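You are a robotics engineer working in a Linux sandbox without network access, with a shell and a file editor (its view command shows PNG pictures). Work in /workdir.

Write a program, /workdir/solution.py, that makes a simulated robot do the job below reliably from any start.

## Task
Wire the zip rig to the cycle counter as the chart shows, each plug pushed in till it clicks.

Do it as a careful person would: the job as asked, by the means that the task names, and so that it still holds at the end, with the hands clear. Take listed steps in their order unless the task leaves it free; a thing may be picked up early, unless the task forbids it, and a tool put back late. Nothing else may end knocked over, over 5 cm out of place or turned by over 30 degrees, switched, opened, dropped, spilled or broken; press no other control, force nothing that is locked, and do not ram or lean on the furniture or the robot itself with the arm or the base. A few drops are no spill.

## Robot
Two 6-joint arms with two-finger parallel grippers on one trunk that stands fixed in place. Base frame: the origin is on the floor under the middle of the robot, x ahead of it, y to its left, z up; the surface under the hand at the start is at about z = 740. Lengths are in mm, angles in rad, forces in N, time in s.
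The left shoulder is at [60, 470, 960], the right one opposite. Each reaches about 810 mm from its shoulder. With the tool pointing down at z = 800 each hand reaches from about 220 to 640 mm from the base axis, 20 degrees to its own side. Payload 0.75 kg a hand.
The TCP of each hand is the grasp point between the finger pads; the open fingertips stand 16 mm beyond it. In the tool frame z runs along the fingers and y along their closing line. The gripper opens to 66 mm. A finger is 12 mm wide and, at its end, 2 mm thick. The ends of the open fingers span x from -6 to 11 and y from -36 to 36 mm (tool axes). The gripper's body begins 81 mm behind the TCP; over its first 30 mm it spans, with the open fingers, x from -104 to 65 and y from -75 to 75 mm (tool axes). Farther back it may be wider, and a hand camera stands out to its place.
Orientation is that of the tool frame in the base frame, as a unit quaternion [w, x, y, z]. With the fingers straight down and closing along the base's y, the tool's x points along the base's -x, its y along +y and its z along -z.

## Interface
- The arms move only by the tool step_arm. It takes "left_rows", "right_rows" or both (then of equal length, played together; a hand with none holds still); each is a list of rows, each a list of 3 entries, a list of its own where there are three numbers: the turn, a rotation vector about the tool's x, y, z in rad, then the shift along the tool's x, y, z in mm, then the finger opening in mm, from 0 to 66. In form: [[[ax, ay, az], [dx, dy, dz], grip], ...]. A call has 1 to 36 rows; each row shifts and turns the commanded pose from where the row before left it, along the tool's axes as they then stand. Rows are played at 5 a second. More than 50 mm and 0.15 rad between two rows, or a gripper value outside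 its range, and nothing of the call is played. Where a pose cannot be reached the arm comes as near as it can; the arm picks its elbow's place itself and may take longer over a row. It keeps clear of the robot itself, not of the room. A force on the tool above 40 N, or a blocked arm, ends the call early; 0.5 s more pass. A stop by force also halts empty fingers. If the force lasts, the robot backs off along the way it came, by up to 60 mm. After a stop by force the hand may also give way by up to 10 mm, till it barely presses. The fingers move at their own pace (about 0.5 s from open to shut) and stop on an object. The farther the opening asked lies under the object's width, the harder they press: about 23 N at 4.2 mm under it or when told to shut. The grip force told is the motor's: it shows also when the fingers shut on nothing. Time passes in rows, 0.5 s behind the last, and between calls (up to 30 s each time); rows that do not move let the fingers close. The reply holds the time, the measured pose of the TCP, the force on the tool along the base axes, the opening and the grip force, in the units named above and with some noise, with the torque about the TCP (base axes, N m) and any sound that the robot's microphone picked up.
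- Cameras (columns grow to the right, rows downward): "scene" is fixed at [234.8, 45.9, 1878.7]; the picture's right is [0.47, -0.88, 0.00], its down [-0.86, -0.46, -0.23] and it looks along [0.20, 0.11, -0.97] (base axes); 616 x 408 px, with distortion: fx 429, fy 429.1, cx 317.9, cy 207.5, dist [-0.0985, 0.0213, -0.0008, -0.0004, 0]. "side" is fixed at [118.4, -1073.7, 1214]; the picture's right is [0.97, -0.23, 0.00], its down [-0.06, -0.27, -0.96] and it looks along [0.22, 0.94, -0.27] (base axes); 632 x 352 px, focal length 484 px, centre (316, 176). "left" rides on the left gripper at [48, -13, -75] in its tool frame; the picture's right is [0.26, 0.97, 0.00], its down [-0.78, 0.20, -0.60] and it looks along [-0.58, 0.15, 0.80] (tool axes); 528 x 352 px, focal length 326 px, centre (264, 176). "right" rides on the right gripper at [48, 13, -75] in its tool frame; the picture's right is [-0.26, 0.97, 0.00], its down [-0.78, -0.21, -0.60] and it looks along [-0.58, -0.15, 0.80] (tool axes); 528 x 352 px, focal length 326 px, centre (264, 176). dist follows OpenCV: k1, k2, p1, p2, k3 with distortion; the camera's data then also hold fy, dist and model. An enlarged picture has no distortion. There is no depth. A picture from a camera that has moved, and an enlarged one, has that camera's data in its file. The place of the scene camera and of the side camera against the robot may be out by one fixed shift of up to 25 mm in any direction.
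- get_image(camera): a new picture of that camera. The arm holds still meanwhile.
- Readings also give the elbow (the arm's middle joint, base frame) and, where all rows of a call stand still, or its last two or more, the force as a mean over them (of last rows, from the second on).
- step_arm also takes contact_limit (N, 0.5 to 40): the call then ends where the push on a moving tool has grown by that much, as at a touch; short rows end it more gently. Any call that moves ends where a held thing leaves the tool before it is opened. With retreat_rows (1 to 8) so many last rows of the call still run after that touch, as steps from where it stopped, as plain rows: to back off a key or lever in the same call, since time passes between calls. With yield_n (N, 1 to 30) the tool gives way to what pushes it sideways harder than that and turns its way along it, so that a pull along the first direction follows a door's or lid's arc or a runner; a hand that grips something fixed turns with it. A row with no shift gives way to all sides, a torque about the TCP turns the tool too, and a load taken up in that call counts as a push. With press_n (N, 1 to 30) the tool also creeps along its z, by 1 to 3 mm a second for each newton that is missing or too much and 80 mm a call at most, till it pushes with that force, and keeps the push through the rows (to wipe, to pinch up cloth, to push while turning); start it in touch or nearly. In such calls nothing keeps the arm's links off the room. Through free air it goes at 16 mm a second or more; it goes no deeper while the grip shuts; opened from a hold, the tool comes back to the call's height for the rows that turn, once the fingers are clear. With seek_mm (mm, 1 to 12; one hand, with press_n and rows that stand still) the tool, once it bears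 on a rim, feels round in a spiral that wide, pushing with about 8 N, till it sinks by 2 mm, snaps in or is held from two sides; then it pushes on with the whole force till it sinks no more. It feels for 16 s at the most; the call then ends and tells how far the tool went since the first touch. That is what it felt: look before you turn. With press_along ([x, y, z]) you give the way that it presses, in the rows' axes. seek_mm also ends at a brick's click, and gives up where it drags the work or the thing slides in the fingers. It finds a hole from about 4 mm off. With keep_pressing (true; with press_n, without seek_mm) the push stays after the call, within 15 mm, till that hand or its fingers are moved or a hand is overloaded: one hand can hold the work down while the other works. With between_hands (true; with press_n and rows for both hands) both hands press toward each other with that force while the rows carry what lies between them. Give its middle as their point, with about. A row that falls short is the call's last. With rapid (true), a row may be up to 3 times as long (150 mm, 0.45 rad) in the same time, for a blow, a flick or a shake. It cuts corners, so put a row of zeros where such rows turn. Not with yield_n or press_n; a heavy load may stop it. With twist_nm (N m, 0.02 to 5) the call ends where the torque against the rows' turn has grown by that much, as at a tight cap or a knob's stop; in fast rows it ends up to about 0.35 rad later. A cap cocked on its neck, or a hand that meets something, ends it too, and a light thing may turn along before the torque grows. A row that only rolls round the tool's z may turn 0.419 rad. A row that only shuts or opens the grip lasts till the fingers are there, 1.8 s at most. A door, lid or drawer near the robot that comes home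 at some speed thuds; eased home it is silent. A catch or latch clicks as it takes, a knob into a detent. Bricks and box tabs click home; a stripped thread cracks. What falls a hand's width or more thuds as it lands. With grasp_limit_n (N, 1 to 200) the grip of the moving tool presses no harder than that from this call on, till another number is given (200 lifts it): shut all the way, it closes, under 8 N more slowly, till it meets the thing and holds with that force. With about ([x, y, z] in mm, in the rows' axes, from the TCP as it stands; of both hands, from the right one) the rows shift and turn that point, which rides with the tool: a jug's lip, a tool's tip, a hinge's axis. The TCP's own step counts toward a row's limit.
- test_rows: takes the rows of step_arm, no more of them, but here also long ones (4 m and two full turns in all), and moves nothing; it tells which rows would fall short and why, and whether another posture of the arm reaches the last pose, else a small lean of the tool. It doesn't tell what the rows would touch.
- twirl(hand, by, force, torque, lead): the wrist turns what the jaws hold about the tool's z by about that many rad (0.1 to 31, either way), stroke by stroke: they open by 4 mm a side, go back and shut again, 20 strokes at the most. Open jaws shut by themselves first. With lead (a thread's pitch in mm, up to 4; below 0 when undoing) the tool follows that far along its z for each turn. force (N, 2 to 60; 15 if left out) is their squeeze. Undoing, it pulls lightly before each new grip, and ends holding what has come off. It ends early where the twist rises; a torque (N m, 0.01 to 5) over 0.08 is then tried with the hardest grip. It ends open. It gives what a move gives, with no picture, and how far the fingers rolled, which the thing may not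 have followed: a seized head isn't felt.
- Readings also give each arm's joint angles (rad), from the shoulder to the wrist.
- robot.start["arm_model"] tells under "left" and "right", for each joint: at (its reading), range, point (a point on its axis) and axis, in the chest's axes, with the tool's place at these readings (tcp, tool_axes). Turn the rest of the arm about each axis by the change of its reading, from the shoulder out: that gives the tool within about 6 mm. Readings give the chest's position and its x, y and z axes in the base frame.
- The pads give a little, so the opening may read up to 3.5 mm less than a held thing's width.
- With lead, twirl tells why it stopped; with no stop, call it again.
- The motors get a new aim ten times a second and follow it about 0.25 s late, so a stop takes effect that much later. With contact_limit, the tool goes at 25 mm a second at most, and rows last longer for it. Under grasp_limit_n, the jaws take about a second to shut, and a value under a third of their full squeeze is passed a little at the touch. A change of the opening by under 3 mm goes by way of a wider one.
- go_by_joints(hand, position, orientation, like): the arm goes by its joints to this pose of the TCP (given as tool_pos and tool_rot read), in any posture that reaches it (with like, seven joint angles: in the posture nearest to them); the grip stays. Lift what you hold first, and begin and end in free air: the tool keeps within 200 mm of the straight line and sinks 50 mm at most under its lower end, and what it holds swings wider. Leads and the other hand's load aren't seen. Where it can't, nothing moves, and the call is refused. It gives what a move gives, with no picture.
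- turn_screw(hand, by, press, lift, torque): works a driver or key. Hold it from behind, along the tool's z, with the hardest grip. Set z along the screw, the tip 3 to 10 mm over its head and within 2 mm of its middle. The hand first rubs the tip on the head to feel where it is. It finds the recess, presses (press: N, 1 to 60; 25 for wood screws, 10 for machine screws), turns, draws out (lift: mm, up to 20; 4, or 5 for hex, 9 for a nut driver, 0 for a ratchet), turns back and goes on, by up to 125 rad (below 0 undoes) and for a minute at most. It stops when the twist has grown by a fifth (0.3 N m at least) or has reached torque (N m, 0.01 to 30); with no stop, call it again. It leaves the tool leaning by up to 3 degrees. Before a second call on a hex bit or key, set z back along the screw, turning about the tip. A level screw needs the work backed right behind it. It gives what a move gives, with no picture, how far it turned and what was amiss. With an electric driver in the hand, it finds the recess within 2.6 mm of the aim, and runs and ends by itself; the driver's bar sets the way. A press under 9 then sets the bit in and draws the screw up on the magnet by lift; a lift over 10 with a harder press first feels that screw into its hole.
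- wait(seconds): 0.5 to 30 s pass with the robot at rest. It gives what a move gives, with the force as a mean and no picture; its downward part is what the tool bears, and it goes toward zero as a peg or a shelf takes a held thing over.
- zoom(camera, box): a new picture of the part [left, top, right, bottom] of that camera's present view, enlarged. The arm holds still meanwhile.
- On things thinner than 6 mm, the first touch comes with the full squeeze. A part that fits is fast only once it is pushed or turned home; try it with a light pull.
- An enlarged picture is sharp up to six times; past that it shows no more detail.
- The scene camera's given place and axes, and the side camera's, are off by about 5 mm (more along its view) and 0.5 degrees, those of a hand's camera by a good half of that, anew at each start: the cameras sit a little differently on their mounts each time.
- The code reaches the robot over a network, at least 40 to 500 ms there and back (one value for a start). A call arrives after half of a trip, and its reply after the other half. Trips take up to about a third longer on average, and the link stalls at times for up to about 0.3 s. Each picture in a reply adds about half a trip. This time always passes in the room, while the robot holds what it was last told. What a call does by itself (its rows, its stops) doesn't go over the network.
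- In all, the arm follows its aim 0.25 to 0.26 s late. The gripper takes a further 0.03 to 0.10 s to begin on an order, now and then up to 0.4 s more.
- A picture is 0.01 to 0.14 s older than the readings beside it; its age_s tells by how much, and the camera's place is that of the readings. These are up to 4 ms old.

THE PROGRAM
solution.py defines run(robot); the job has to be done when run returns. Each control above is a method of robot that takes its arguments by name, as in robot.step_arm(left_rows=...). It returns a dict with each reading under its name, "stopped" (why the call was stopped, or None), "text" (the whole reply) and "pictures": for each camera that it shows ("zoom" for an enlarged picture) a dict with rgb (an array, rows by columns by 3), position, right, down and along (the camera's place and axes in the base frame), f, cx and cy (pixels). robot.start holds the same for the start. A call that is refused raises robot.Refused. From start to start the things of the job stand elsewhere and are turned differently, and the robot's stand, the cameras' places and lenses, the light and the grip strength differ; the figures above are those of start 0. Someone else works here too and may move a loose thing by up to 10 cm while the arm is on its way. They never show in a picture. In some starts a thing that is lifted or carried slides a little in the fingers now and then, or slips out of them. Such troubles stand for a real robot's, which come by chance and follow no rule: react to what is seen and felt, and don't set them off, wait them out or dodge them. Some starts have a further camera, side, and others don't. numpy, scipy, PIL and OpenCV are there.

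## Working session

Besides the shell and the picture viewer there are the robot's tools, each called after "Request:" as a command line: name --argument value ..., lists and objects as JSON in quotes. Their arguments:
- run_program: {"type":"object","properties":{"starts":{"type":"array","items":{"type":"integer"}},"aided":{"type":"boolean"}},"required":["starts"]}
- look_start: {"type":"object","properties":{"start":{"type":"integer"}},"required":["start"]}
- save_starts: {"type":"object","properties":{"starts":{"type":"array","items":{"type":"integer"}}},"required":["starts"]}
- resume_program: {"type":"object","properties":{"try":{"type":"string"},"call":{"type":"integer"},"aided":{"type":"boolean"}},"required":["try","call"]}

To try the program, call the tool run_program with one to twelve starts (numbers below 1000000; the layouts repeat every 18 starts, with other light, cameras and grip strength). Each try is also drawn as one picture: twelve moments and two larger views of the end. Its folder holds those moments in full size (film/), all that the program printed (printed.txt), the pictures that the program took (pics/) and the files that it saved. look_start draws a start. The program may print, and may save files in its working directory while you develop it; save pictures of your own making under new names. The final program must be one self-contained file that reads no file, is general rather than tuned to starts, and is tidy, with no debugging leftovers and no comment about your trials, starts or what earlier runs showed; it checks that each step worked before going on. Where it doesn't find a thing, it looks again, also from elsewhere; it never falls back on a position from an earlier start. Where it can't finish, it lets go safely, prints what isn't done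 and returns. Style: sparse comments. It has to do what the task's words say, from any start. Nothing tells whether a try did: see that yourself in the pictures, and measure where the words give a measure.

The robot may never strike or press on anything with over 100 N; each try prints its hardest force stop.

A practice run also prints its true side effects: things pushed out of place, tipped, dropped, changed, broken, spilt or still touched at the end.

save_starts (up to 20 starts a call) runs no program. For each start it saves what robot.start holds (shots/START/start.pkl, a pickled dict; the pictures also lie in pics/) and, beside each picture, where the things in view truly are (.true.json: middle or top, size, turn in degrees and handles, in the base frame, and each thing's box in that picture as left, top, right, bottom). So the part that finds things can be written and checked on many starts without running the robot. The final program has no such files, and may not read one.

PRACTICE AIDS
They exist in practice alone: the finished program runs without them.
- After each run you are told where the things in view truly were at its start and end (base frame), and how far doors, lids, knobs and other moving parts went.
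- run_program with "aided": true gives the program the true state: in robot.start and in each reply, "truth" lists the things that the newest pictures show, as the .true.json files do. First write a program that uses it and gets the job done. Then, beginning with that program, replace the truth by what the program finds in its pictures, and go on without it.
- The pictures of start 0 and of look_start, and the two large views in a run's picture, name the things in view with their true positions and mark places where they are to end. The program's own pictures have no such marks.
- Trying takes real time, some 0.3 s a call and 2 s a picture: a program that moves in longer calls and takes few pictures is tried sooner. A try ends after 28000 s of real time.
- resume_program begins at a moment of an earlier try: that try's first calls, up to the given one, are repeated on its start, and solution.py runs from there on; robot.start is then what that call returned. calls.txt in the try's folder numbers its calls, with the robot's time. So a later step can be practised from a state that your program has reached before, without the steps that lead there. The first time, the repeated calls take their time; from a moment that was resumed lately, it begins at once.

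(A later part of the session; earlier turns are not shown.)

```bash
cd /workdir && cat src/h_push.py src/i_plan.py
```

```text
class Push:
    """Guides a held plug along a socket's axis. The arm is soft, so the command leads by what the push bends it."""

    STAND_OFF = -24.0
    MOST = 20.0

    def __init__(self, arm, hold, socket, offset):
        self.arm, self.hold, self.socket, self.offset = arm, hold, socket, offset

    def pose(self, depth):
        p, R = tool_pose(self.socket.plug_at(depth, self.socket.roll), self.hold)
        return p + self.offset, R

    @property
    def depth(self):
        return self.socket.depth(in_room(self.hold, *self.arm.pose()))

    def step(self, depth, force, rows=2):
        arm = self.arm
        q = arm.ik(*self.pose(depth))
        command = q + arm.lag(q) + arm.give(q, self.socket.mouth, force * self.socket.axis)
        arm.play(np.linspace(arm.command, command, rows + 1)[1:])
        p, R = self.pose(self.depth)  # DBG
        note("  aim %.1f f %.0f -> %.1f" % (depth, force, self.depth), "off", arm.pose()[0] - p, np.degrees(turn_vector(arm.pose()[1] @ R.T)), "F", arm.force, "w", arm.width)  # DBG

    def line_up(self):
        self.arm.move(*self.pose(-12), step=5, within=0.7, tries=2)
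        self.arm.move(*self.pose(-3), step=3, within=0.5, tries=3)
        note("  ready", self.arm.pose()[0] - self.pose(-3)[0], self.arm.force, self.arm.q)  # DBG

    def drive(self):
        """Pushes a little harder whenever the plug sticks. Tells whether it clicked."""
        arm, clicks, force = self.arm, self.arm.clicks, 0.0
        arm.sense = np.sign(arm.ik(*self.pose(20)) - arm.ik(*self.pose(10)))
        try:
            self.step(max(5, self.depth), 0, 4)
            for _ in range(28):
                before = self.depth
                arm.trim += 0.5 * (arm.ik(*self.pose(before)) - arm.q)
                self.step(before + (3 if before < 28 else 2), force)
                gain, hard = self.depth - before, force >= self.MOST or np.linalg.norm(arm.force) > 34
                on_rim = force >= 12 and self.depth < 3
                if arm.clicks > clicks or on_rim or self.depth > PIN_LENGTH + 6 or hard and gain < 0.3:
                    break
                if gain < (2 if before < 28 else 1) and not hard:
                    force += 2
            if arm.clicks > clicks:
                self.step(max(PIN_LENGTH, self.depth), force)
            arm.sense[:] = 0
            self.step(self.depth, 0, 4)
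        except Trouble as trouble:
            print(f"{self.socket.colour} plug: {trouble}")
            arm.sense[:] = 0
        return arm.clicks > clicks

    def withdraw(self):
        self.arm.move(*self.pose(self.STAND_OFF), step=5)


BACK_OFF = 36.0


@dataclass(eq=False)
class Grip:
    """A way to take a plug. Unless it is direct, the plug is only moved to a better place."""

    arm: Arm
    part: Part
    hold: Plug
    direct: bool
    cost: float


class Planner:
    def __init__(self, arms, room):
        self.arms, self.room = arms, room

    def route(self, arm, p, R, hold=None, then=()):
        """A way to this pose over whatever stands on the table, or None."""
        a, Ra = arm.pose()
        least = min(4, self.room.clearance(a, Ra, arm.opening, hold) - 1)
        drawn_in = min([panel.x for panel in self.room.panels], default=500) - 120
        for height, far in itertools.product((815, 860, 930), (1000, drawn_in)):
            up, over = (np.maximum(v, [-1000, -1000, height]) for v in (a, p))
            leave, arrive = (np.r_[np.clip(v[0], 280, far) if v[2] < 900 else v[0], v[1:]] for v in (up, over))
            path = [arm.q]
            for via in ((up, Ra), (leave, Ra), (arrive, R), (over, R), (p, R)):
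                goal = arm.ik(*via)
                if abs(goal - path[-1]).max() > 2e-3:
                    path += arm.line(path[-1], goal, 25 if hold else 40)
            if (all(arm.at_ease(q, 0.4) and self.room.clearance(*arm.pose(q), arm.opening, hold) > least for q in path[1:])
                    and arm.allows(path + [arm.ik(*pose) for pose in then])):
                return path[1:] or path
        return None

    def push_cost(self, arm, hold, socket, roll, spare=1.0):
        """How awkward it is for this hand to push the plug home, rolled so about its pin; infinite if it can't."""
        poses = [tool_pose(socket.plug_at(depth, roll), hold) for depth in (Push.STAND_OFF, PIN_LENGTH + 2 * spare)]
        joints = [arm.ik(*pose) for pose in poses]
        if not all(arm.at_ease(q, spare) and abs(q[3]) < 1.6 - 0.3 * spare and self.room.clearance(*pose, 20) > 4 * spare - 3
                   for q, pose in zip(joints, poses)):
            return np.inf
        bend = arm.give(joints[1], socket.mouth, socket.axis)
        return abs(roll) / 25 + 150 * np.linalg.norm(bend) + max(0, 1 - joints[1][2])

    def best_push(self, arm, hold, socket, spare=1.0):
        """The least cost, and its roll."""
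        return min((self.push_cost(arm, hold, socket, roll, spare), roll)
                   for roll in -arm.side * np.array([-10, 0, 10, 18, 25, 30, 35]))

    def grips(self, plug, socket):
        """The ways to take this plug, best first."""
        kinds = [(BY_BODY, tilt, lean, 0) for tilt in (30, 22, 38) for lean in (0, 8, 15)]
        kinds += [(BY_BODY, tilt, lean, yaw) for tilt in (10, 0, -10) for lean in (0, 8, 15, 18) for yaw in (0, 180)]
        kinds += [(part, tilt, lean, 0) for part in (BY_BOOT, BY_PIN) for tilt in (0, 15) for lean in (0, 12, 18, 24, 30)]
        kinds += [(part, tilt, -lean, yaw) for part, tilt, lean, yaw in kinds if lean]
        pushes = {(arm, tilt): self.best_push(arm, hold_for(plug.colour, tilt), socket)[0]
                  for arm in self.arms for tilt in (30, 22, 38)}
        grips = []
        for arm, (part, tilt, lean, yaw) in itertools.product(self.arms, kinds):
            hold = hold_for(plug.colour, tilt, lean, part, yaw)
            p, R = tool_pose(levelled(plug), hold)
            gap = gap_to_stand(arm, p, R, part.opening)
            if (gap > -2 and arm.reaches(p, R) and arm.reaches(p - BACK_OFF * R[:, 2], R)
                    and self.room.clearance(p, R, part.opening) > 4):
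                push = pushes.get((arm, tilt), np.inf)
                cost = min(push + abs(tilt - 30) / 30, 8 + abs(tilt) / 15 + yaw / 90 + 2 * (part is not BY_BODY))
                cost += abs(lean) / 5 + max(0, 8 - gap) + 150 * self.room.crowding(plug, part)
                cost += sum(3 * (old.part is part) + 3 * np.allclose(old.hold.axes, hold.axes) for old in socket.failures if old)
                grips.append(Grip(arm, part, hold, push < np.inf, cost))
        return sorted(grips, key=lambda grip: grip.cost)

    def free_spot(self, arm, plug, hold, socket):
        """A bare place where this hand can lay the plug, and from which it can be plugged in."""
        usual, under = hold_for(plug.colour), patch(range(-40, 51, 5), range(-21, 22, 3))
        takers = [other for other in self.arms if self.best_push(other, usual, socket)[0] < np.inf]
        anchors = [s.mouth for s in self.room.sockets if s.seated and s.colour == plug.colour]
        spots = [Plug(plug.colour, np.array([x, y, REST_Z]), heading(np.clip(plug.yaw, -75, 75)))
                 for x in np.arange(285, socket.panel.x - 110, 6) for y in plug.centre[1] + np.arange(-420, 421, 30)]
        spots.sort(key=lambda spot: 3000 * self.room.share(self.room.clutter, spot, under)
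                   + np.linalg.norm(spot.centre - plug.centre)
                   + sum(5 * max(0, np.linalg.norm(spot.centre - anchor) - 520) for anchor in anchors))
        for spot in spots:
            p, R = tool_pose(spot, hold)
            a, Ra = tool_pose(spot, usual)
            if arm.reaches(p, R) and arm.reaches(p + 70 * Z, R) and any(
                    all(other.reaches(a - other.side * slack * Y, Ra) for slack in (0, 40)) for other in takers):
                return spot
        raise Trouble("there is no place to lay the plug")

    def pairs(self):
        """Each loose plug with its socket. A lead's left end goes to the left box."""
        for socket in self.room.open_sockets():
            ends = self.room.open_sockets(socket.colour)
            plugs = sorted(self.room.plugs(socket.colour), key=lambda plug: -plug.score)[:len(ends)]
            plugs.sort(key=lambda plug: -plug.centre[1])
            if len(plugs) == len(ends):
                yield plugs[ends.index(socket)], socket
            elif plugs and (plugs[0].centre[1] > 100) == (socket is ends[0]):
                yield plugs[0], socket

    def choose(self, arm):
        """The next plug and its socket. Those near the boxes go first, so that no lead is drawn over a loose plug."""
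        def cost(pair):
            plug, socket = pair
            other_end = min(p.centre[0] for p in self.room.plugs(plug.colour))
            at_edge = other_end < min(245, plug.centre[0])  # moving this end might shove the other off the table
            far_side = (socket.panel is self.room.panels[0]) != (arm.side > 0)
            return (100 * len(socket.failures) + 150 * far_side + 350 * at_edge - plug.centre[0]
                    + 4500 * self.room.crowding(plug, BY_BODY))

        return min((pair for pair in self.pairs() if pair[1].tries < 10), key=cost, default=None)
```

```bash
cd /workdir && cat src/j_job.py src/k_run.py src/x_dbg.py mk.sh
```

```text
class Job:
    HELD = np.array([5, 1, 5, 0.03, 0.2, 0.03])

    def __init__(self, robot):
        self.troubles = Trouble, robot.Refused
        self.arms = self.left, self.right = Arm(robot, "left"), Arm(robot, "right")
        self.survey = Survey(self.arms)
        self.room = Room(self.survey.panels)
        self.planner = Planner(self.arms, self.room)
        self.out = self.held = None

    # Moving about

    def park(self, arm):
        p, R = np.array([280.0, 420 * arm.side, 1010]), attitude(0)
        if arm.pose()[0][2] < 900 and (path := self.planner.route(arm, p, R)):
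            arm.follow(path)
        else:
            if arm.pose()[0][2] < 900:
                a, Ra = arm.pose()
                arm.move([np.clip(a[0], 280, 420), a[1], 930], Ra)
            arm.move(p, R, step=45)
        arm.synchronise()

    def use(self, arm):
        """Only one arm is over the table at a time."""
        if self.out not in (None, arm):
            self.park(self.out)
        self.out = arm
        if not arm.in_step:
            self.park(arm)

    def travel(self, arm, p, R, hold=None):
        path = self.planner.route(arm, p, R, hold)
        if path is None:
            raise Trouble(f"the {arm.name} hand has no clear way")
        arm.follow(path)

    def visit(self, arm, poses):
        """A picture from the first of these poses that the arm gets to, or None."""
        for p, R in poses:
            if arm.reaches(p, R) and p[2] > 810:
                try:
                    self.use(arm)
                    if path := self.planner.route(arm, p, R):
                        arm.follow(path)
                        arm.grip(66)
                        return arm.view()
                except self.troubles as trouble:
                    print("On the way to a look:", trouble)
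        return None

    # Looking

    def sight_sockets(self, arm, target, distance, inward, pitch, roll):
        view = self.visit(arm, [arm.viewpoint(np.array(target), distance, -inward * arm.side, pitch, roll * arm.side)])
        if view:
            self.survey.add(view)

    def find_panels(self):
        panels = self.survey.panels
        for (x, pitch), y in itertools.product(((570, 27), (570, 40), (510, 33)), (335, 25, 260, 100, 410, -50, 180, -130)):
            if len(panels) < 2 and not any(abs(panel.y - y) < 130 for panel in panels):
                self.sight_sockets(self.left, (x, y, SOCKET_Z), 350, 0, pitch, 0)
        if len(panels) != 2:
            raise Trouble("the two rows of sockets weren't found")
        panels.sort(key=lambda panel: -panel.y)

    def calibrate(self, arm):
        """Sights the sockets from many sides, which shows how the arm and its camera are out."""
        left_box, right_box = self.survey.panels
        for way in ((250, -25, 35, 0), (250, 15, 25, 12), (280, 0, 35, 0), (290, -15, 25, 0), (300, 30, 40, 0), (320, 20, 30, 0)):
            if arm is self.left and self.survey.count(arm, left_box) < 3:
                self.sight_sockets(arm, left_box.middle, *way)
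        for way in ((340, 0, 25, 0), (340, 15, 40, 12), (340, 30, 45, 0), (340, 30, 17, -12), (250, 45, 17, 0),
                    (250, 45, 40, -12), (250, 15, 25, -12), (250, 0, 17, 12), (300, -25, 35, 0)):
            self.sight_sockets(arm, right_box.middle, *way)
        for way in itertools.product((300, 380), (10, 35, -10), (22, 33), (0,)):
            if self.survey.count(arm, right_box) < 5:
                self.sight_sockets(arm, right_box.middle, *way)
        note("sightings", arm.name, self.survey.count(arm, left_box), self.survey.count(arm, right_box))  # DBG
        if self.survey.count(arm) < 3:
            raise Trouble(f"the {arm.name} camera doesn't show the sockets")

    def read_chart(self):
        panels, labels = self.survey.panels, socket_labels(self.survey)
        middle = (panels[0].middle + panels[1].middle) / 2 + [150, 0, 170]
        for arm, shift, inward in itertools.product((self.right, self.left), (0, 70, -70), (20, 0)):
            view = self.visit(arm, [arm.viewpoint(middle + shift * Y, distance, -inward * arm.side, pitch, aside=(0.24, 0.13))
                                    for distance in (500, 470, 440) for pitch in (5, 15)])
            colours = view and read_chart(view, panels, labels)
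            note("chart", arm.name, shift, inward, bool(view), colours)  # DBG
            if colours:
                self.room.sockets = [Socket(panels[i // 5], i % 5, colour) for i, colour in enumerate(colours)]
                return
        raise Trouble("the chart couldn't be read")

    def overlook(self, arm, x, y, twist=0):
        """Notes what lies round this place on the table."""
        sight = unit(np.array([0, 0, 16]) - arm.eye)
        target = np.array([max(x, 285), y, TABLE])
        turns = [attitude(twist - yaw * arm.side, tilt) for yaw in (15, 45) for tilt in (-22, -8, 8)]
        view = self.visit(arm, [(target - R @ (arm.eye + distance * sight), R) for R in turns for distance in (350, 290)])
        if view:
            self.room.note(view)

    def sweep(self, *strips):
        """Places from which to look over these strips of the table."""
        for x, twist in strips:
            for arm in sorted(self.arms, key=lambda arm: arm is not self.out):
                for y in range(140, 620, 110) if arm is self.left else range(-30, -500, -110):
                    yield arm, x, y, twist * arm.side

    def see_hold(self, arm, hold, socket):
        """How the plug really sits in the fingers, and how far the socket lies from where it was taken to be."""
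        guess = in_room(hold, *arm.pose())
        view = arm.close_view(np.r_[guess.centre + BOOT @ guess.axes.T, socket.mouth + RING @ socket.panel.axes.T])
        mask, fits = likeness(view, hold.colour), []
        for shift, pitch in itertools.product(((0, 0, 0), (7, 0, 0), (-7, 0, 0), (0, 0, -6)), (0, 0.3, -0.3)):
            start = Plug(hold.colour, guess.centre + guess.axes @ shift, guess.axes @ turn(Y * pitch))
            fits.append(fit_plug(view, mask, start, self.HELD, (5, 3, 2, 1, 0.6, 0.6)))
            fits[-1].score -= (np.linalg.norm(fits[-1].centre - guess.centre) / 35) ** 2
            if fits[-1].score > 0.8:
                break
        plug = max(fits, key=lambda fit: fit.score)
        if plug.score < 0.5:
            raise Trouble("it isn't seen in the fingers")
        offset = ring_offset(view, socket.mouth, socket.panel.axes, plug)
        note("hold", plug.score, guess.axes.T @ (plug.centre - guess.centre), np.degrees(turn_vector(guess.axes.T @ plug.axes)), "ring", offset)  # DBG
        return in_tool(plug, view.tcp, view.tool), offset

    # Handling

    def approach(self, plug, socket):
        """Brings a hand over the plug, and returns the grip that it is to take."""
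        for grip in self.planner.grips(plug, socket)[:20]:
            self.use(grip.arm)
            grip.arm.grip(grip.part.opening)
            p, R = tool_pose(levelled(plug), grip.hold)
            if path := self.planner.route(grip.arm, p - BACK_OFF * R[:, 2], R, then=[(p, R)]):
                grip.arm.follow(path)
                return grip
        raise Trouble("no hand gets to it")

    def grasp(self, grip, plug):
        arm = grip.arm
        arm.grip(BY_BODY.opening)
        view = arm.view()
        seen = fit_plug(view, likeness(view, plug.colour), plug, LYING * [1, 1, 2, 2, 2, 1], (8, 6, 4, 2, 1, 0.6))
        self.room.forget(plug)
        note("pre", seen.score, seen.centre, seen.centre - plug.centre, seen.yaw - plug.yaw)  # DBG
        if seen.score < 0.55:
            raise Trouble("it isn't where it was seen")
        arm.grip(grip.part.opening)
        p, R = tool_pose(levelled(seen), grip.hold)
        arm.move(p - 20 * R[:, 2], R, step=10, within=1.5, tries=3)
        note("gap", gap_to_stand(arm, p, R, arm.opening))  # DBG
        arm.follow(arm.line(arm.q, arm.ik(p, R), 6), learn=False)
        note("down", R.T @ (arm.pose()[0] - p), arm.force)  # DBG
        if np.linalg.norm(arm.pose()[0] - p) > 6:
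            raise Trouble("the fingers didn't get down beside it")
        self.close(arm, grip.part)
        self.held = grip.hold
        self.lift(arm, p, R)

    def lift(self, arm, p, R):
        """Draws the plug out from under whatever is over it, and up."""
        def room_above(back):
            return min(8, *(self.room.clearance(p - back * X + rise * Z, R, arm.width, self.held) for rise in range(20, 80, 8)))

        back = max((0, 25, 50, 75), key=room_above)
        if back:
            note("back", back)  # DBG
            arm.move(p - back * X + 4 * Z, R, step=12)
        arm.move(p - back * X + 35 * Z, R, step=12)

    def close(self, arm, part):
        arm.grip(0)
        note("width", arm.width)  # DBG
        if not -3.5 < arm.width - part.width < 1.7:
            raise Trouble("the fingers didn't close on it alone")

    def let_go(self, arm):
        """Opens a little, and draws the fingers back along their length."""
        if arm.opening == 0:
            arm.grip(arm.width + 7)
        self.held = None
        p, R = arm.pose()
        arm.move(p - BACK_OFF * R[:, 2], R, step=10)

    def lay_down(self, arm, spot):
        p, R = tool_pose(spot, self.held)
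        self.travel(arm, p + 25 * Z, R, self.held)
        arm.move(p + 15 * Z, R, step=10, within=2, tries=3)
        arm.follow(arm.line(arm.q, arm.ik(p + 1.5 * Z, R), 6), learn=False)
        note("laid", arm.pose()[0] - p, arm.width, arm.force)  # DBG
        self.let_go(arm)
        self.room.loose.append(spot)

    def plug_in(self, arm, socket):
        cost, socket.roll = self.planner.best_push(arm, squared(self.held), socket)
        if cost == np.inf:
            cost, socket.roll = self.planner.best_push(arm, squared(self.held), socket, spare=0.6)
        note("roll", socket.roll, cost)  # DBG
        self.held = squared(self.held)
        self.travel(arm, *tool_pose(socket.plug_at(Push.STAND_OFF, socket.roll), self.held), self.held)
        for _ in range(3):
            self.held, offset = self.see_hold(arm, self.held, socket)
            if self.planner.push_cost(arm, self.held, socket, socket.roll, spare=0.3) == np.inf:
                raise Trouble("it sits badly in the fingers")
            push = Push(arm, self.held, socket, offset)
            push.line_up()
            clicked = push.drive()
            if clicked or socket.find_plug(arm.view(), least=0.75):
                self.let_go(arm)
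                return self.make_sure(arm, socket, clicked)
            push.withdraw()
        raise Trouble("the pin doesn't go in")

    def make_sure(self, arm, socket, clicked):
        """With the hand just off a socket: looks how deep the plug sits, and pushes it again till it is home."""
        for pushes_left in (3, 2, 1, 0):
            plug = socket.find_plug(arm.view())
            depth = socket.depth(plug) if plug else 0
            socket.seated = depth > 26.5 and (clicked or not pushes_left) or clicked and not plug
            if socket.seated or not plug or not pushes_left:
                break
            push = Push(arm, hold_for(socket.colour), socket, plug.centre - socket.plug_at(depth).centre)
            p, R = push.pose(depth)
            arm.grip(BY_BODY.opening)
            arm.move(p - 20 * R[:, 2], R, step=10, within=1.5, tries=3)
            arm.follow(arm.line(arm.q, arm.ik(p, R), 6), learn=False)
            self.close(arm, BY_BODY)
            clicked = push.drive() or clicked and depth > 26.5
            self.let_go(arm)
        p, R = arm.pose()
        arm.move(p + 20 * Z, R)
        if not socket.seated:
            raise Trouble("it isn't home")

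    def recover(self, socket):
        """Sets down what is held, takes the hand off the table and looks what lies there."""
        arm = self.out
        try:
            if self.held and arm.width > 2:
                self.lay_down(arm, self.planner.free_spot(arm, in_room(self.held, *arm.pose()), self.held, socket))
        except self.troubles as trouble:
            print(f"{socket.colour} plug: {trouble}")
        x, y, z = arm.pose()[0]
        if arm.opening == 0 or z < 800:
            self.let_go(arm)
        self.overlook(arm, min(x, socket.panel.x - 90), y)

    def serve(self, plug, socket):
        self.overlook(self.left if plug.centre[1] > 60 else self.right, plug.centre[0] - 30, plug.centre[1])
        near = [p for p in self.room.plugs(plug.colour) if np.linalg.norm(p.centre - plug.centre) < 150]
        if not near:
            return
        plug = max(near, key=lambda p: p.score)
        grip = None
        try:
            grip = self.approach(plug, socket)
            note("grip", grip.arm.name, grip.part.at, np.degrees([np.arctan2(grip.hold.axes[2, 0], -grip.hold.axes[0, 0]), np.arcsin(grip.hold.axes[1, 2])]), grip.direct, grip.cost, "clutter", self.room.crowding(plug, grip.part))  # DBG
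            spot = None if grip.direct else self.planner.free_spot(grip.arm, plug, grip.hold, socket)
            self.grasp(grip, plug)
            if spot:
                note("spot", spot.centre, spot.yaw)  # DBG
                self.lay_down(grip.arm, spot)
            else:
                self.plug_in(grip.arm, socket)
        except self.troubles as trouble:
            print(f"{socket.colour} plug: {trouble}")
            socket.failures.append(grip)
            self.recover(socket)

    # The job

    def wire(self):
        strips = (285, 25), (470, 0), (380, -25), (285, -10), (540, 20)
        search = self.sweep(*strips)
        while self.room.open_sockets():
            if pair := self.planner.choose(self.out):
                plug, socket = pair
                socket.tries += 1
                note("==", socket.index, socket.colour, plug.centre, round(plug.yaw), socket.mouth)  # DBG
                try:
                    self.serve(plug, socket)
                except self.troubles as trouble:
                    print(f"{socket.colour} plug: {trouble}")
                if socket.tries in (4, 7) and not socket.seated:
                    for place in self.sweep((350, 15)):
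                        self.overlook(*place)
                search = self.sweep(*strips)
            elif place := next(search, None):
                self.overlook(*place)
            else:
                break

    def inspect(self):
        """Looks over both boxes, and closely at any plug that doesn't show as home. Tells whether all had held."""
        held = True
        for arm, panel in zip(self.arms, self.room.panels):
            view = self.visit(arm, [arm.viewpoint(panel.middle - 20 * X, distance, -inward * arm.side, 50)
                                    for inward in (0, 20, 35) for distance in (260, 300)])
            for socket in self.room.sockets:
                if view and socket.panel is panel and socket.seated:
                    plug = socket.find_plug(view)
                    if not plug or socket.depth(plug) < 26:
                        held &= self.revisit(socket)
        return held

    def revisit(self, socket):
        hold = hold_for(socket.colour)
        arm = min(self.arms, key=lambda arm: self.planner.push_cost(arm, hold, socket, socket.roll, spare=0.3))
        p, R = tool_pose(socket.plug_at(PIN_LENGTH, socket.roll), hold)
        note("revisit", socket.index, socket.colour)  # DBG
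        try:
            self.use(arm)
            arm.grip(BY_BODY.opening)
            self.travel(arm, p - BACK_OFF * R[:, 2], R)
            plug = socket.find_plug(arm.view())
            if not plug or socket.depth(plug) < 26.5:
                self.make_sure(arm, socket, clicked=False)
        except self.troubles as trouble:
            print(f"{socket.colour} plug: {trouble}")
            self.recover(socket)
        return socket.seated

    def work(self):
        for arm in (self.right, self.left):
            self.park(arm)
        self.find_panels()
        for arm in self.arms:
            self.calibrate(arm)
        self.read_chart()
        for place in self.sweep((285, 0)):
            self.overlook(*place)
        note([(p.colour, p.centre, round(p.yaw), round(p.score, 2)) for p in self.room.loose], self.survey.panels)  # DBG
        for _ in range(3):
            self.wire()
            if self.inspect():
                break

    def run(self):
        try:
            self.work()
        except self.troubles as trouble:
            print("Stopped:", trouble)
        try:
            if self.out:
                self.out.grip(max(self.out.opening, BY_BODY.opening))
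                self.park(self.out)
        except self.troubles as trouble:
            print("The hand isn't parked:", trouble)
        for socket in self.room.open_sockets():
            box = "left" if socket.panel is self.room.panels[0] else "right"
            print(f"Not done: the {socket.colour} lead isn't in socket {socket.index + 1} from the left on the {box} box.")
        if not self.room.sockets:
            print("Not done: no lead is plugged in.")
        elif not self.room.open_sockets():
            print("All ten plugs are home.")


def run(robot):
    Job(robot).run()


import pickle,time,traceback
np.set_printoptions(precision=1,suppress=True,linewidth=170)
SPY=[]
def note(*a): print('[%d]'%SPY[0].n,*[round(float(x),2) if isinstance(x,(float,np.floating)) else x for x in a])
class Spy:
    def __init__(s,robot):
        s.robot=robot;s.start=robot.start;s.Refused=robot.Refused;s.truth=robot.start.get('truth');s.n=0;s.t=0;s.last=robot.start;SPY[:]=[s]
    def __getattr__(s,name):
        f=getattr(s.robot,name)
        def g(**kw):
            r=f(**kw);s.n+=1;s.last=r;s.t=r.get('time_s',s.t)
            if name=='step_arm':
                ex=[l for l in r['text'].split('\n') if not l.startswith(('left_','right_','chest','time_s','left joints','right joints'))]
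                if ex: print('   [%d] >>'%s.n,' | '.join(ex))
            if r.get('truth'): s.truth=r['truth']
            return r
        return g
    def plugs(s,c=None): return [(t['name'][:-5],np.array(t['centre']),(t['yaw']+270)%360-180,t['tilt']) for t in (s.truth or []) if t['name'].endswith('plug') and c in (None,t['name'][:-5])]
VIEWS=[]
def _wrap(name):
    f=getattr(Arm,name)
    def g(self,*a):
        v=f(self,*a);r=self.robot.last
        import sys
        fr=sys._getframe(1);tag=fr.f_code.co_name
        if tag=='visit': tag=fr.f_back.f_code.co_name
        loc={k:dict(vars(x)) for k,x in fr.f_locals.items() if isinstance(x,Plug)}
        if 'socket' in fr.f_locals: loc['mouth']=fr.f_locals['socket'].mouth;loc['roll']=fr.f_locals['socket'].roll
        pic=dict(list(r['pictures'].values())[0]);png=cv2.imencode('.png',pic.pop('rgb'))[1]
        VIEWS.append(dict(n=self.robot.n,hand=self.name,q=v.q,pic=pic,png=png,truth=self.robot.plugs(),errors=self.errors.copy(),tag=tag,width=self.width,loc=loc))
        return v
    setattr(Arm,name,g)
_wrap('view');_wrap('close_view')
def run(robot):
    robot=Spy(robot);job=Job(robot)
    try: job.run()
    except Exception: traceback.print_exc(file=__import__('sys').stdout)
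    print('seated',[s.seated for s in job.room.sockets],'cpu',time.process_time())
    pickle.dump(dict(views=VIEWS,start=dict(robot.start),errors=[a.errors for a in job.arms],panels=[(p.x,p.y,p.yaw) for p in job.survey.panels],clutter=job.room.clutter,sockets=[(s.colour,s.roll,s.seated) for s in job.room.sockets]),open('dump.pkl','wb'))
cd /workdir; cat src/[a-j]_*.py src/x_dbg.py > solution.py; python3 -m py_compile solution.py
```

```bash
cd /workdir && cat src/c_panel.py src/e_chart.py; cat w/brief.sh w/load.py w/sv.py w/t4.py; ls runs | tail -20
```

```text
def find_rings(view):
    """Pale rings with a dark hole, as rows of column, row and diameter."""
    grey = cv2.GaussianBlur(cv2.resize(view.rgb[..., 0], None, fx=2, fy=2, interpolation=cv2.INTER_CUBIC), (0, 0), 1)
    hits = []
    for level in (28, 35, 45, 58, 72, 90, 110, 130, 155):
        contours, tree = cv2.findContours(np.uint8(grey > level), cv2.RETR_CCOMP, cv2.CHAIN_APPROX_NONE)
        for hole, links in zip(contours, tree[0] if contours else ()):
            rim = contours[links[3]]
            if links[3] < 0 or len(hole) < 8 or not 25 < len(rim) < 900:
                continue
            (centre, size, angle), (middle, bore, _) = cv2.fitEllipse(rim), cv2.fitEllipse(hole)
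            local = (rim[:, 0] - centre) @ heading(angle)[:2, :2] / size * 2
            if (np.std(np.linalg.norm(local, axis=1)) < 0.04 and 0.25 ** 2 < np.prod(bore) / np.prod(size) < 0.52 ** 2
                    and np.hypot(*np.subtract(centre, middle)) < 0.08 * max(size)):
                hits.append([centre[0] / 2 - 0.25, centre[1] / 2 - 0.25, max(size) / 2])
    hits, rings = np.reshape(hits, (-1, 3)), []
    while len(hits):
        same = np.linalg.norm(hits[:, :2] - hits[0, :2], axis=1) < 3
        rings.append(np.median(hits[same], axis=0))
        hits = hits[~same]
    return np.reshape(rings, (-1, 3))


def find_socket_rows(view):
    """Each full row of five sockets in the view: its pixels from left to right, and roughly its middle."""
    rings = find_rings(view)
    places = view.position + view.ray(rings[:, :2]) * view.f * 2 * RING_RADIUS / rings[:, 2:]
    for a, b in itertools.permutations(range(len(rings)), 2):
        span = places[a] - places[b]
        if abs(span[1] - 4 * PITCH) > 45 or np.linalg.norm(span) > 6 * PITCH:
            continue
        expected = view.project(np.linspace(places[a], places[b], 5))
        gaps = np.linalg.norm(expected[:, None] - rings[:, :2], axis=2) / rings[:, 2]
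        if gaps.min(axis=1).max() < 0.45:
            row = gaps.argmin(axis=1)
            yield rings[row, :2], places[row].mean(axis=0)


@dataclass(eq=False)
class Panel:
    """The front of a box. Its yaw points into the box."""

    x: float
    y: float
    yaw: float = 0.0

    @property
    def middle(self):
        return np.array([self.x, self.y, SOCKET_Z])

    @property
    def axes(self):
        return heading(self.yaw)

    @property
    def sockets(self):
        return self.middle + np.outer(PITCH * np.arange(2, -3, -1), self.axes[:, 1])

    def depth(self, points):
        """How deep points lie in the box, or in what stands on it; negative outside."""
        x, y, z = np.moveaxis((points - self.middle) @ self.axes, -1, 0)
        return np.max([np.min([x - back, 122 - abs(y), top - z], axis=0) for back, top in ((0, 42), (22, 72))], axis=0)


class Survey:
    """Fits the panels' places and both arms' errors to every sighting of the sockets."""

    SPREAD = np.repeat([0.05, 2.5, 0.005], [6, 3, 3])

    def __init__(self, arms):
        self.arms, self.panels, self.sightings = arms, [], []

    def add(self, view):
        rows = list(find_socket_rows(view))
        for pixels, middle in rows:
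            known = [p for p in self.panels if abs(p.y - middle[1]) < 130]
            if not known:
                known = [Panel(*middle[:2])]
                self.panels += known
            self.sightings.append((view, known[0], pixels))
        if rows:
            self.fit()
        return bool(rows)

    def misses(self, values):
        for arm, errors in zip(self.arms, values[:24].reshape(2, 12)):
            arm.errors = errors * self.SPREAD
        for panel, place in zip(self.panels, values[24:].reshape(-1, 3)):
            panel.x, panel.y, panel.yaw = place
        misses = [values[:24], values[26::3] / 10]
        for view, panel, pixels in self.sightings:
            view.locate(view.arm.errors)
            misses.append((view.project(panel.sockets) - pixels).ravel() / 0.4)
        return np.concatenate(misses)

    def fit(self):
        start = np.r_[np.ravel([arm.errors / self.SPREAD for arm in self.arms]),
                      np.ravel([(p.x, p.y, p.yaw) for p in self.panels])]
        rough = least_squares(self.misses, start, x_scale="jac", max_nfev=8)
        self.misses(least_squares(self.misses, rough.x, x_scale="jac", loss="soft_l1", f_scale=2, max_nfev=8).x)

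    def count(self, arm, panel=None):
        return sum(view.arm is arm and panel in (None, seen) for view, seen, _ in self.sightings)




def face_on(view, origin, axes, across, low, high):
    """The picture of a plane as if seen squarely and upright, with two pixels to the millimetre."""
    ys, zs = np.meshgrid(np.arange(across, -across, -0.5), np.arange(high, low, -0.5))
    pixels = view.project(origin + np.dstack([0 * ys, ys, zs]) @ axes.T)
    return sample(np.float32(view.rgb), pixels) * in_picture(view, pixels)[..., None]


def lettering(picture):
    """Pale writing on a dark ground, brought to one size, as a vector for comparing."""
    grey = picture.min(axis=2)
    dark, pale = np.percentile(grey, [25, 97])
    ink = np.float32(ramp((grey - dark) / (pale - dark + 1), 0.3, 0.8)) + 1e-6
    m = cv2.moments(ink)
    xs, ys = (m[mean] / m["m00"] + np.sqrt(m[spread] / m["m00"]) * np.linspace(-2, 2, n)
              for mean, spread, n in (("m10", "mu20", 80), ("m01", "mu02", 20)))
    word = cv2.GaussianBlur(sample(ink, np.dstack(np.meshgrid(xs, ys))), (0, 0), 1)
    word -= word.mean(axis=1, keepdims=True)
    return word.ravel() / (np.linalg.norm(word) + 1e-6)


def socket_labels(survey):
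    """What is written over each socket, as seen in all its sightings."""
    return unit(np.array([np.mean([lettering(face_on(view, mouth, panel.axes, PITCH / 2, 12, 36))
                                   for view, seen, _ in survey.sightings if seen is panel], axis=0)
                          for panel in survey.panels for mouth in panel.sockets]))


TAGS = [(x, 20 + 69 * row, width, 54) for x, width in ((20, 97), (520, 210)) for row in range(5)]


def find_table(sheet):
    """The part of the sheet with the chart's ten dark tags, drawn so that they lie at TAGS; or None."""
    form = np.ones((370, 750), np.float32)
    for x, y, w, h in TAGS:
        form[y + 6:y + h - 6, 255:400] = 0.5
        form[y:y + h, x:x + w] = 0
    value = sheet.max(axis=2)
    value /= cv2.blur(cv2.dilate(value, np.ones((75, 75))), (75, 75)) + 20
    value = cv2.morphologyEx(value, cv2.MORPH_OPEN, np.ones((3, 35)))  # wipes the lettering
    finds = []
    for scale in 1.03 ** np.arange(-7, 6):
        scores = cv2.matchTemplate(value, cv2.resize(form, None, fx=scale, fy=scale), cv2.TM_CCOEFF_NORMED)
        _, score, _, (x, y) = cv2.minMaxLoc(scores)
        finds.append((score, [[scale, 0, x], [0, scale, y], [0, 0, 1]]))
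    try:
        score, warp = cv2.findTransformECC(form, value, np.float32(max(finds)[1]), cv2.MOTION_HOMOGRAPHY,
                                           (cv2.TERM_CRITERIA_COUNT, 30, 0), None, 9)
    except cv2.error:
        return None
    find_table.last = max(finds), score  # DBG
    return cv2.warpPerspective(sheet, warp, form.shape[::-1], flags=cv2.WARP_INVERSE_MAP | cv2.INTER_LINEAR)


def line_colour(table, row):
    """The colour of the line that joins a row's two tags, judged against the paper beside it."""
    (x, y, w, h), end = TAGS[row], TAGS[row + 5][0]
    ink, paper = (np.median(table[y + drop, x + w:end], axis=0) for drop in (h // 2, h + 4))
    hue, saturation, _ = cv2.cvtColor(np.float32([[ink / (paper + 1)]]), cv2.COLOR_RGB2HSV)[0, 0]
    if saturation < 0.25:
        return "white"
    return min((c for c in HUES if HUES[c]), key=lambda c: abs((hue - HUES[c][0] + 180) % 360 - 180))


def read_chart(view, panels, labels):
    """The colour of the lead for each socket, from matching the chart's tags to the sockets' labels; or None."""
    foot = (panels[0].middle + panels[1].middle) / 2 + 130 * panels[0].axes[:, 0]
    table = find_table(face_on(view, foot, panels[0].axes @ turn(0.14 * Y), 330, 0, 380))
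    if table is None:
        return None
    colours = [line_colour(table, row) for row in range(5)]
    match = labels @ np.transpose([lettering(table[y + 5:y + h - 5, x + 7:x + w - 7]) for x, y, w, h in TAGS])
    best = match.argmax(axis=1)
    second, first = np.sort(match, axis=1)[:, -2:].T
    read_chart.last = table, colours, match  # DBG
    sound = len(set(colours)) == 5 and len(set(best)) == 10 and len(set(best[:5] // 5)) == 1
    return [colours[tag % 5] for tag in best] if sound and first.min() > 0.6 and (first - second).min() > 0.1 else None
grep -v "  aim\|ready\|in socket\|>> heard: snap\( | stops.*\)\?$\|>> stops so far" "$1/printed.txt" | sed 's/np.float64//g' | cut -c1-${2:-170}
import pickle,glob,sys
def source(*names):
    return ''.join(open(f).read() for n in names for f in sorted(glob.glob(f'/workdir/src/{n}_*.py')))
exec(source(*'abcdefghij'))
sys.path.insert(0,'/workdir/w')
from mont import mont
np.set_printoptions(precision=2,suppress=True,linewidth=200)
class Rb: pass
def load(run):
    D=pickle.load(open(f'/workdir/runs/{run}/dump.pkl','rb'))
    rb=Rb();rb.start=D['start'];A={h:Arm(rb,h) for h in ('left','right')}
    for a,e in zip(A.values(),D['errors']): a.errors=e
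    V=[]
    for d in D['views']:
        a=A[d['hand']];a.q=d['q'];p=dict(d['pic']);p['rgb']=cv2.imdecode(d['png'],1);v=View(a,p);v.d=d;v.tag=d['tag'];v.run=run;V.append(v)
    return D,A,V
def bgr(v): return v.rgb[...,::-1].copy()
def note(*a): pass
exec(open('/workdir/w/load.py').read())
D,A,V=load(sys.argv[1]);lo,hi=int(sys.argv[2]),int(sys.argv[3]);ims=[]
for v in V:
    if lo<=v.d['n']<=hi:
        im=cv2.rotate(bgr(v),cv2.ROTATE_180);cv2.putText(im,'%d %s'%(v.d['n'],v.tag),(3,16),0,.6,(0,255,255),2);ims.append(im)
        if len(sys.argv)>4: print(v.d['n'],[(c,np.round(p).tolist(),round(y),t) for c,p,y,t in v.d['truth'] if c==sys.argv[4]],'tcp',v.tcp,'w',v.d['width'])
mont(ims,'w/m.png',3)
exec(open('/workdir/w/load.py').read())
import time
def show(g): return (g.arm.name[0],g.part.at,np.degrees([np.arctan2(g.hold.axes[2,0],-g.hold.axes[0,0]),np.arcsin(g.hold.axes[1,2])]).round().astype(int).tolist(),'D' if g.direct else 'i',round(float(g.cost),1))
for run in ('020_start1','020_start6'):
    D,A,V=load(run)
    rb=Rb();rb.start=D['start'];rb.Refused=ValueError;J=Job(rb)
    for a,e in zip(J.arms,D['errors']): a.errors=e
    J.survey.panels+=[Panel(*p) for p in D['panels']]
    J.room.clutter[:]=0
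    C,G=J.survey.panels
    S=[Socket(C,i,'red') for i in range(5)]+[Socket(G,i,'red') for i in range(5)]
    for s in S: print(s.mouth,[np.round(J.planner.best_push(a,hold_for('red'),s),1).tolist() for a in J.arms])
    for c,y,s in (((520,459),90,S[0]),((528,-330),-90,S[5]),((191,295),93,S[1]),((200,409),94,S[1]),((206,224),92,S[1]),((212,319),100,S[3]),((202,-201),-102,S[5]),((213,-422),-90,S[5]),((226,-352),-87,S[5]),((240,-300),-90,S[8]),((400,100),170,S[4]),((400,-100),-170,S[8]),((350,200),0,S[3])):
        t=time.time();p=Plug('red',np.r_[c,747.],heading(y));W=J.planner.grips(p,s)
        print(c,y,round(time.time()-t,2),[show(w) for w in W[:4]],end=' ')
        if W and not W[0].direct: sp=J.planner.free_spot(W[0].arm,p,W[0].hold,s);print('spot',sp.centre[:2],round(sp.yaw),end='')
        print()
    mid=(C.middle+G.middle)/2+[150,0,170]
    for arm in J.arms: print([[int(arm.reaches(*arm.viewpoint(mid,d,-inw*arm.side,pt,aside=(0.24,0.085)))) for d in (500,470,440) for pt in (5,15)] for inw in (20,0)],arm.viewpoint(mid,500,-20*arm.side,5,aside=(0.24,0.085))[0])
    for arm,panel in zip(J.arms,(C,G)): print([int(arm.reaches(*arm.viewpoint(panel.middle - 20 * X, distance, -inward * arm.side, 50))) for inward in (0, 20, 35) for distance in (260, 300)])
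020_start1
020_start6
022_start1
023_start1
024_start1
024_start10
024_start13
024_start16
025_start11
025_start12
025_start14
025_start15
025_start2
025_start3
025_start4
025_start5
025_start6
025_start7
025_start8
025_start9
```

```bash
cd /workdir && sh w/brief.sh runs/025_start7 150 | head -120
```

```text
[37] sightings left 3 8
[64] sightings right 1 8
[67] chart right 0 20 True ['red', 'yellow', 'green', 'white', 'orange', 'yellow', 'white', 'red', 'orange', 'green']
[99] [('white', array([ 348.7, -218.2,  746.9]), -86, (1.0)), ('yellow', array([ 248.4, -232.7,  746.8]), -84, (0.99)), ('red', array([ 466.8, -131.8,
[99] == 4 orange [483.6 333.7 746.6] 80 [513.3 149.9 780. ]
[105] grip left 0 [ 30. -15.] True 4.21 clutter 0
[106] pre 1.0 [483.3 335.2 747. ] [-1.4  1.9  0.4] -0.11
[107] gap 198.53
[108] down [ 0.7  2.1 -0.2] [-5.2  0.   5.8]
[109] width 13.2
[110] roll 0 1.22
[113] hold 0.82 [3.3 1.2 0.9] [-0.3 -0.6  0.5] ring [-0.   0.5 -0.7]
[136] == 0 red [412.  510.  746.7] 95 [511.9 329.9 780. ]
[143] grip left 0 [22.  0.] True 0.98 clutter 0
[144] pre 0.93 [409.4 515.  745. ] [-1.6  3.4 -1.6] 0.98
[145] gap 168.55
[146] down [ 0.5  0.  -0.1] [ 0.1 -1.5  4.1]
[147] width 12.7
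[148] roll 0 0.72
[151] hold 0.93 [ 0.6  1.4 -1.6] [ 1.  -0.7  0.9] ring [-0.   1.5 -0.9]
[178] == 3 orange [ 529.7 -304.3  746.8] -80 [ 516.2 -115.3  780. ]
[187] grip right 0 [22.  8.] True 3.26 clutter 0
[188] pre 1.0 [ 530.7 -302.5  748.3] [0.  1.4 1.6] -0.81
[189] gap 263.45
[190] down [ 0.9  0.8 -0.4] [-7.8 -3.   3.2]
[191] width 13.0
[192] roll 0 1.4
[195] hold 0.88 [ 3.2 -0.1 -3.1] [-2.6 -0.8 -0.3] ring [-0.   0.4 -0.6]
[217] == 4 green [ 474.  -348.5  746.8] -79 [ 516.6 -160.3  780. ]
[224] grip right 0 [30.  0.] True 1.14 clutter 0
[225] pre 0.92 [ 473.9 -348.7  745.7] [ 0.2 -0.2 -1.1] -0.59
[226] gap 215.79
[227] down [ 0.6  0.8 -0. ] [1.3 2.4 3.5]
[228] width 12.7
[229] roll 0 1.14
[232] hold 0.94 [ 0.9  0.4 -0.5] [-0.3 -0.7 -0.8] ring [-0.   0.5 -0.5]
[256] == 2 red [ 466.8 -131.8  746.8] -88 [515.8 -70.3 780. ]
[263] grip right -29 [ 0. 12.] False 42.83 clutter 0.2
[265] pre 0.82 [ 464.2 -144.5  747.4] [-0.2 -0.2  0.8] -0.75
[269] gap 194.53
red plug: stopped in row 6 (right hand): the force on the tool passed its limit at 40 N (the readings are from after the stop); the commanded pose is 
[278] == 2 green [358.1 286.7 746.8] 101 [512.6 239.9 780. ]
[287] grip left 0 [30.  0.] True 0.88 clutter 0
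[288] pre 0.84 [319.2 278.6 746.2] [-2.4  3.1 -0.6] -0.42
[290] gap 84.3
[291] down [ 0.4  0.3 -2.7] [ 0.9 -3.7  7.5]
[292] width 12.6
[293] roll 0 0.88
[296] hold 0.8 [ 1.7  1.2 -2.9] [-0.6 -0.2  0.5] ring [-0.   0.6 -0.3]
[320] == 3 white [309.6 424.8 746.8] 88 [513.  194.9 780. ]
[327] grip left 0 [30.  0.] True 1.04 clutter 0
[328] pre 0.86 [308.  427.4 747.1] [-1.   1.6  0.4] 0.45
[329] gap 58.26
[330] down [0.5 0.3 0.1] [ 1.1 -2.4  3.6]
[331] width 13.1
[332] roll 0 1.04
[335] hold 0.8 [0.6 1.1 0.1] [ 0.2 -0.1  0.7] ring [-0.   0.9 -0.4]
[356] == 1 yellow [192.1 410.9 746.9] 95 [512.2 284.9 780. ]
[363] grip left -29 [15. 18.] False 14.6 clutter 0
[365] pre 0.71 [188.6 412.4 745.2] [-3.6  3.3 -1.8] 1.68
[367] gap 7.84
[368] down [ 1.2 -0.4 -0.9] [ 0.2 -2.6  3.3]
[369] width 4.8
[370] spot [285.  409.1 747. ] 75.0
[375] laid [ 0.7 -0.4  1.6] 4.8 [0.4 1.4 3.4]
[377] == 1 yellow [285.  409.1 747. ] 75 [512.2 284.9 780. ]
[384] grip left 0 [30.  0.] True 0.73 clutter 0
[385] pre 1.0 [286.7 408.6 747. ] [-1.2  1.7  0.4] 0.38
[386] gap 14.8
[387] down [0.1 1.5 0.4] [-1.1 -1.2  3.9]
[388] width 13.0
[389] roll 0 0.73
[392] hold 0.85 [-0.8  1.3  0.3] [ 0.2 -1.  -0.4] ring [-0.   0.8  0.1]
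[413] == 0 yellow [ 248.4 -232.7  746.8] -84 [514.9  19.7 780. ]
[424] grip left 0 [ 38. -15.] True 4.84 clutter 0
[425] pre 0.93 [ 242.9 -211.1  747.5] [-0.6 -0.8  0.7] -1.14
[428] gap 9.8
[429] down [-0.8 -0.7 -0.8] [-6.2 17.6  4.2]
[430] width 13.2
[431] roll 0 1.59
[434] hold 0.82 [ 1.3  1.7 -2.2] [1.2 1.1 0.4] ring [-0.   1.4 -0.5]
[455] == 1 white [ 332.8 -197.8  746.7] -44 [515.3 -25.3 780. ]
[464] grip right 0 [30.  0.] True 1.64 clutter 0
[465] pre 0.75 [ 331.9 -197.8  747. ] [-0.7  0.4  0.3] -0.38
[466] gap 46.15
[467] down [ 0.1 -0.3  0. ] [-0.9  2.5  3.7]
[468] width 13.0
[469] roll 0 1.64
[472] hold 0.7 [0.6 0.3 0.1] [-1.2 -0.8 -1.7] ring [-0.   0.6 -0.2]
[535] == 2 red [505.8 340.4 747. ] 1 [515.8 -70.3 780. ]
red plug: no hand gets to it
[541] == 2 red [508.7 332.9 747.3] 0 [515.8 -70.3 780. ]
red plug: no hand gets to it
[547] == 2 red [509.5 334.2 747.2] 0 [515.8 -70.3 780. ]
red plug: no hand gets to it
[585] == 2 red [509.3 334.  747.3] 0 [515.8 -70.3 780. ]
red plug: no hand gets to it
[593] == 2 red [508.7 333.4 747.3] 0 [515.8 -70.3 780. ]
red plug: no hand gets to it
[599] == 2 red [509.2 333.7 747.2] 1 [515.8 -70.3 780. ]
red plug: no hand gets to it
[637] == 2 red [509.2 333.9 747.3] 0 [515.8 -70.3 780. ]
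red plug: no hand gets to it
[645] == 2 red [509.  333.9 747.2] 1 [515.8 -70.3 780. ]
red plug: no hand gets to it
[651] == 2 red [508.1 333.7 747.3] 0 [515.8 -70.3 780. ]
red plug: no hand gets to it
seated [True, True, True, True, True, True, True, False, True, True] cpu 34.046391321
```

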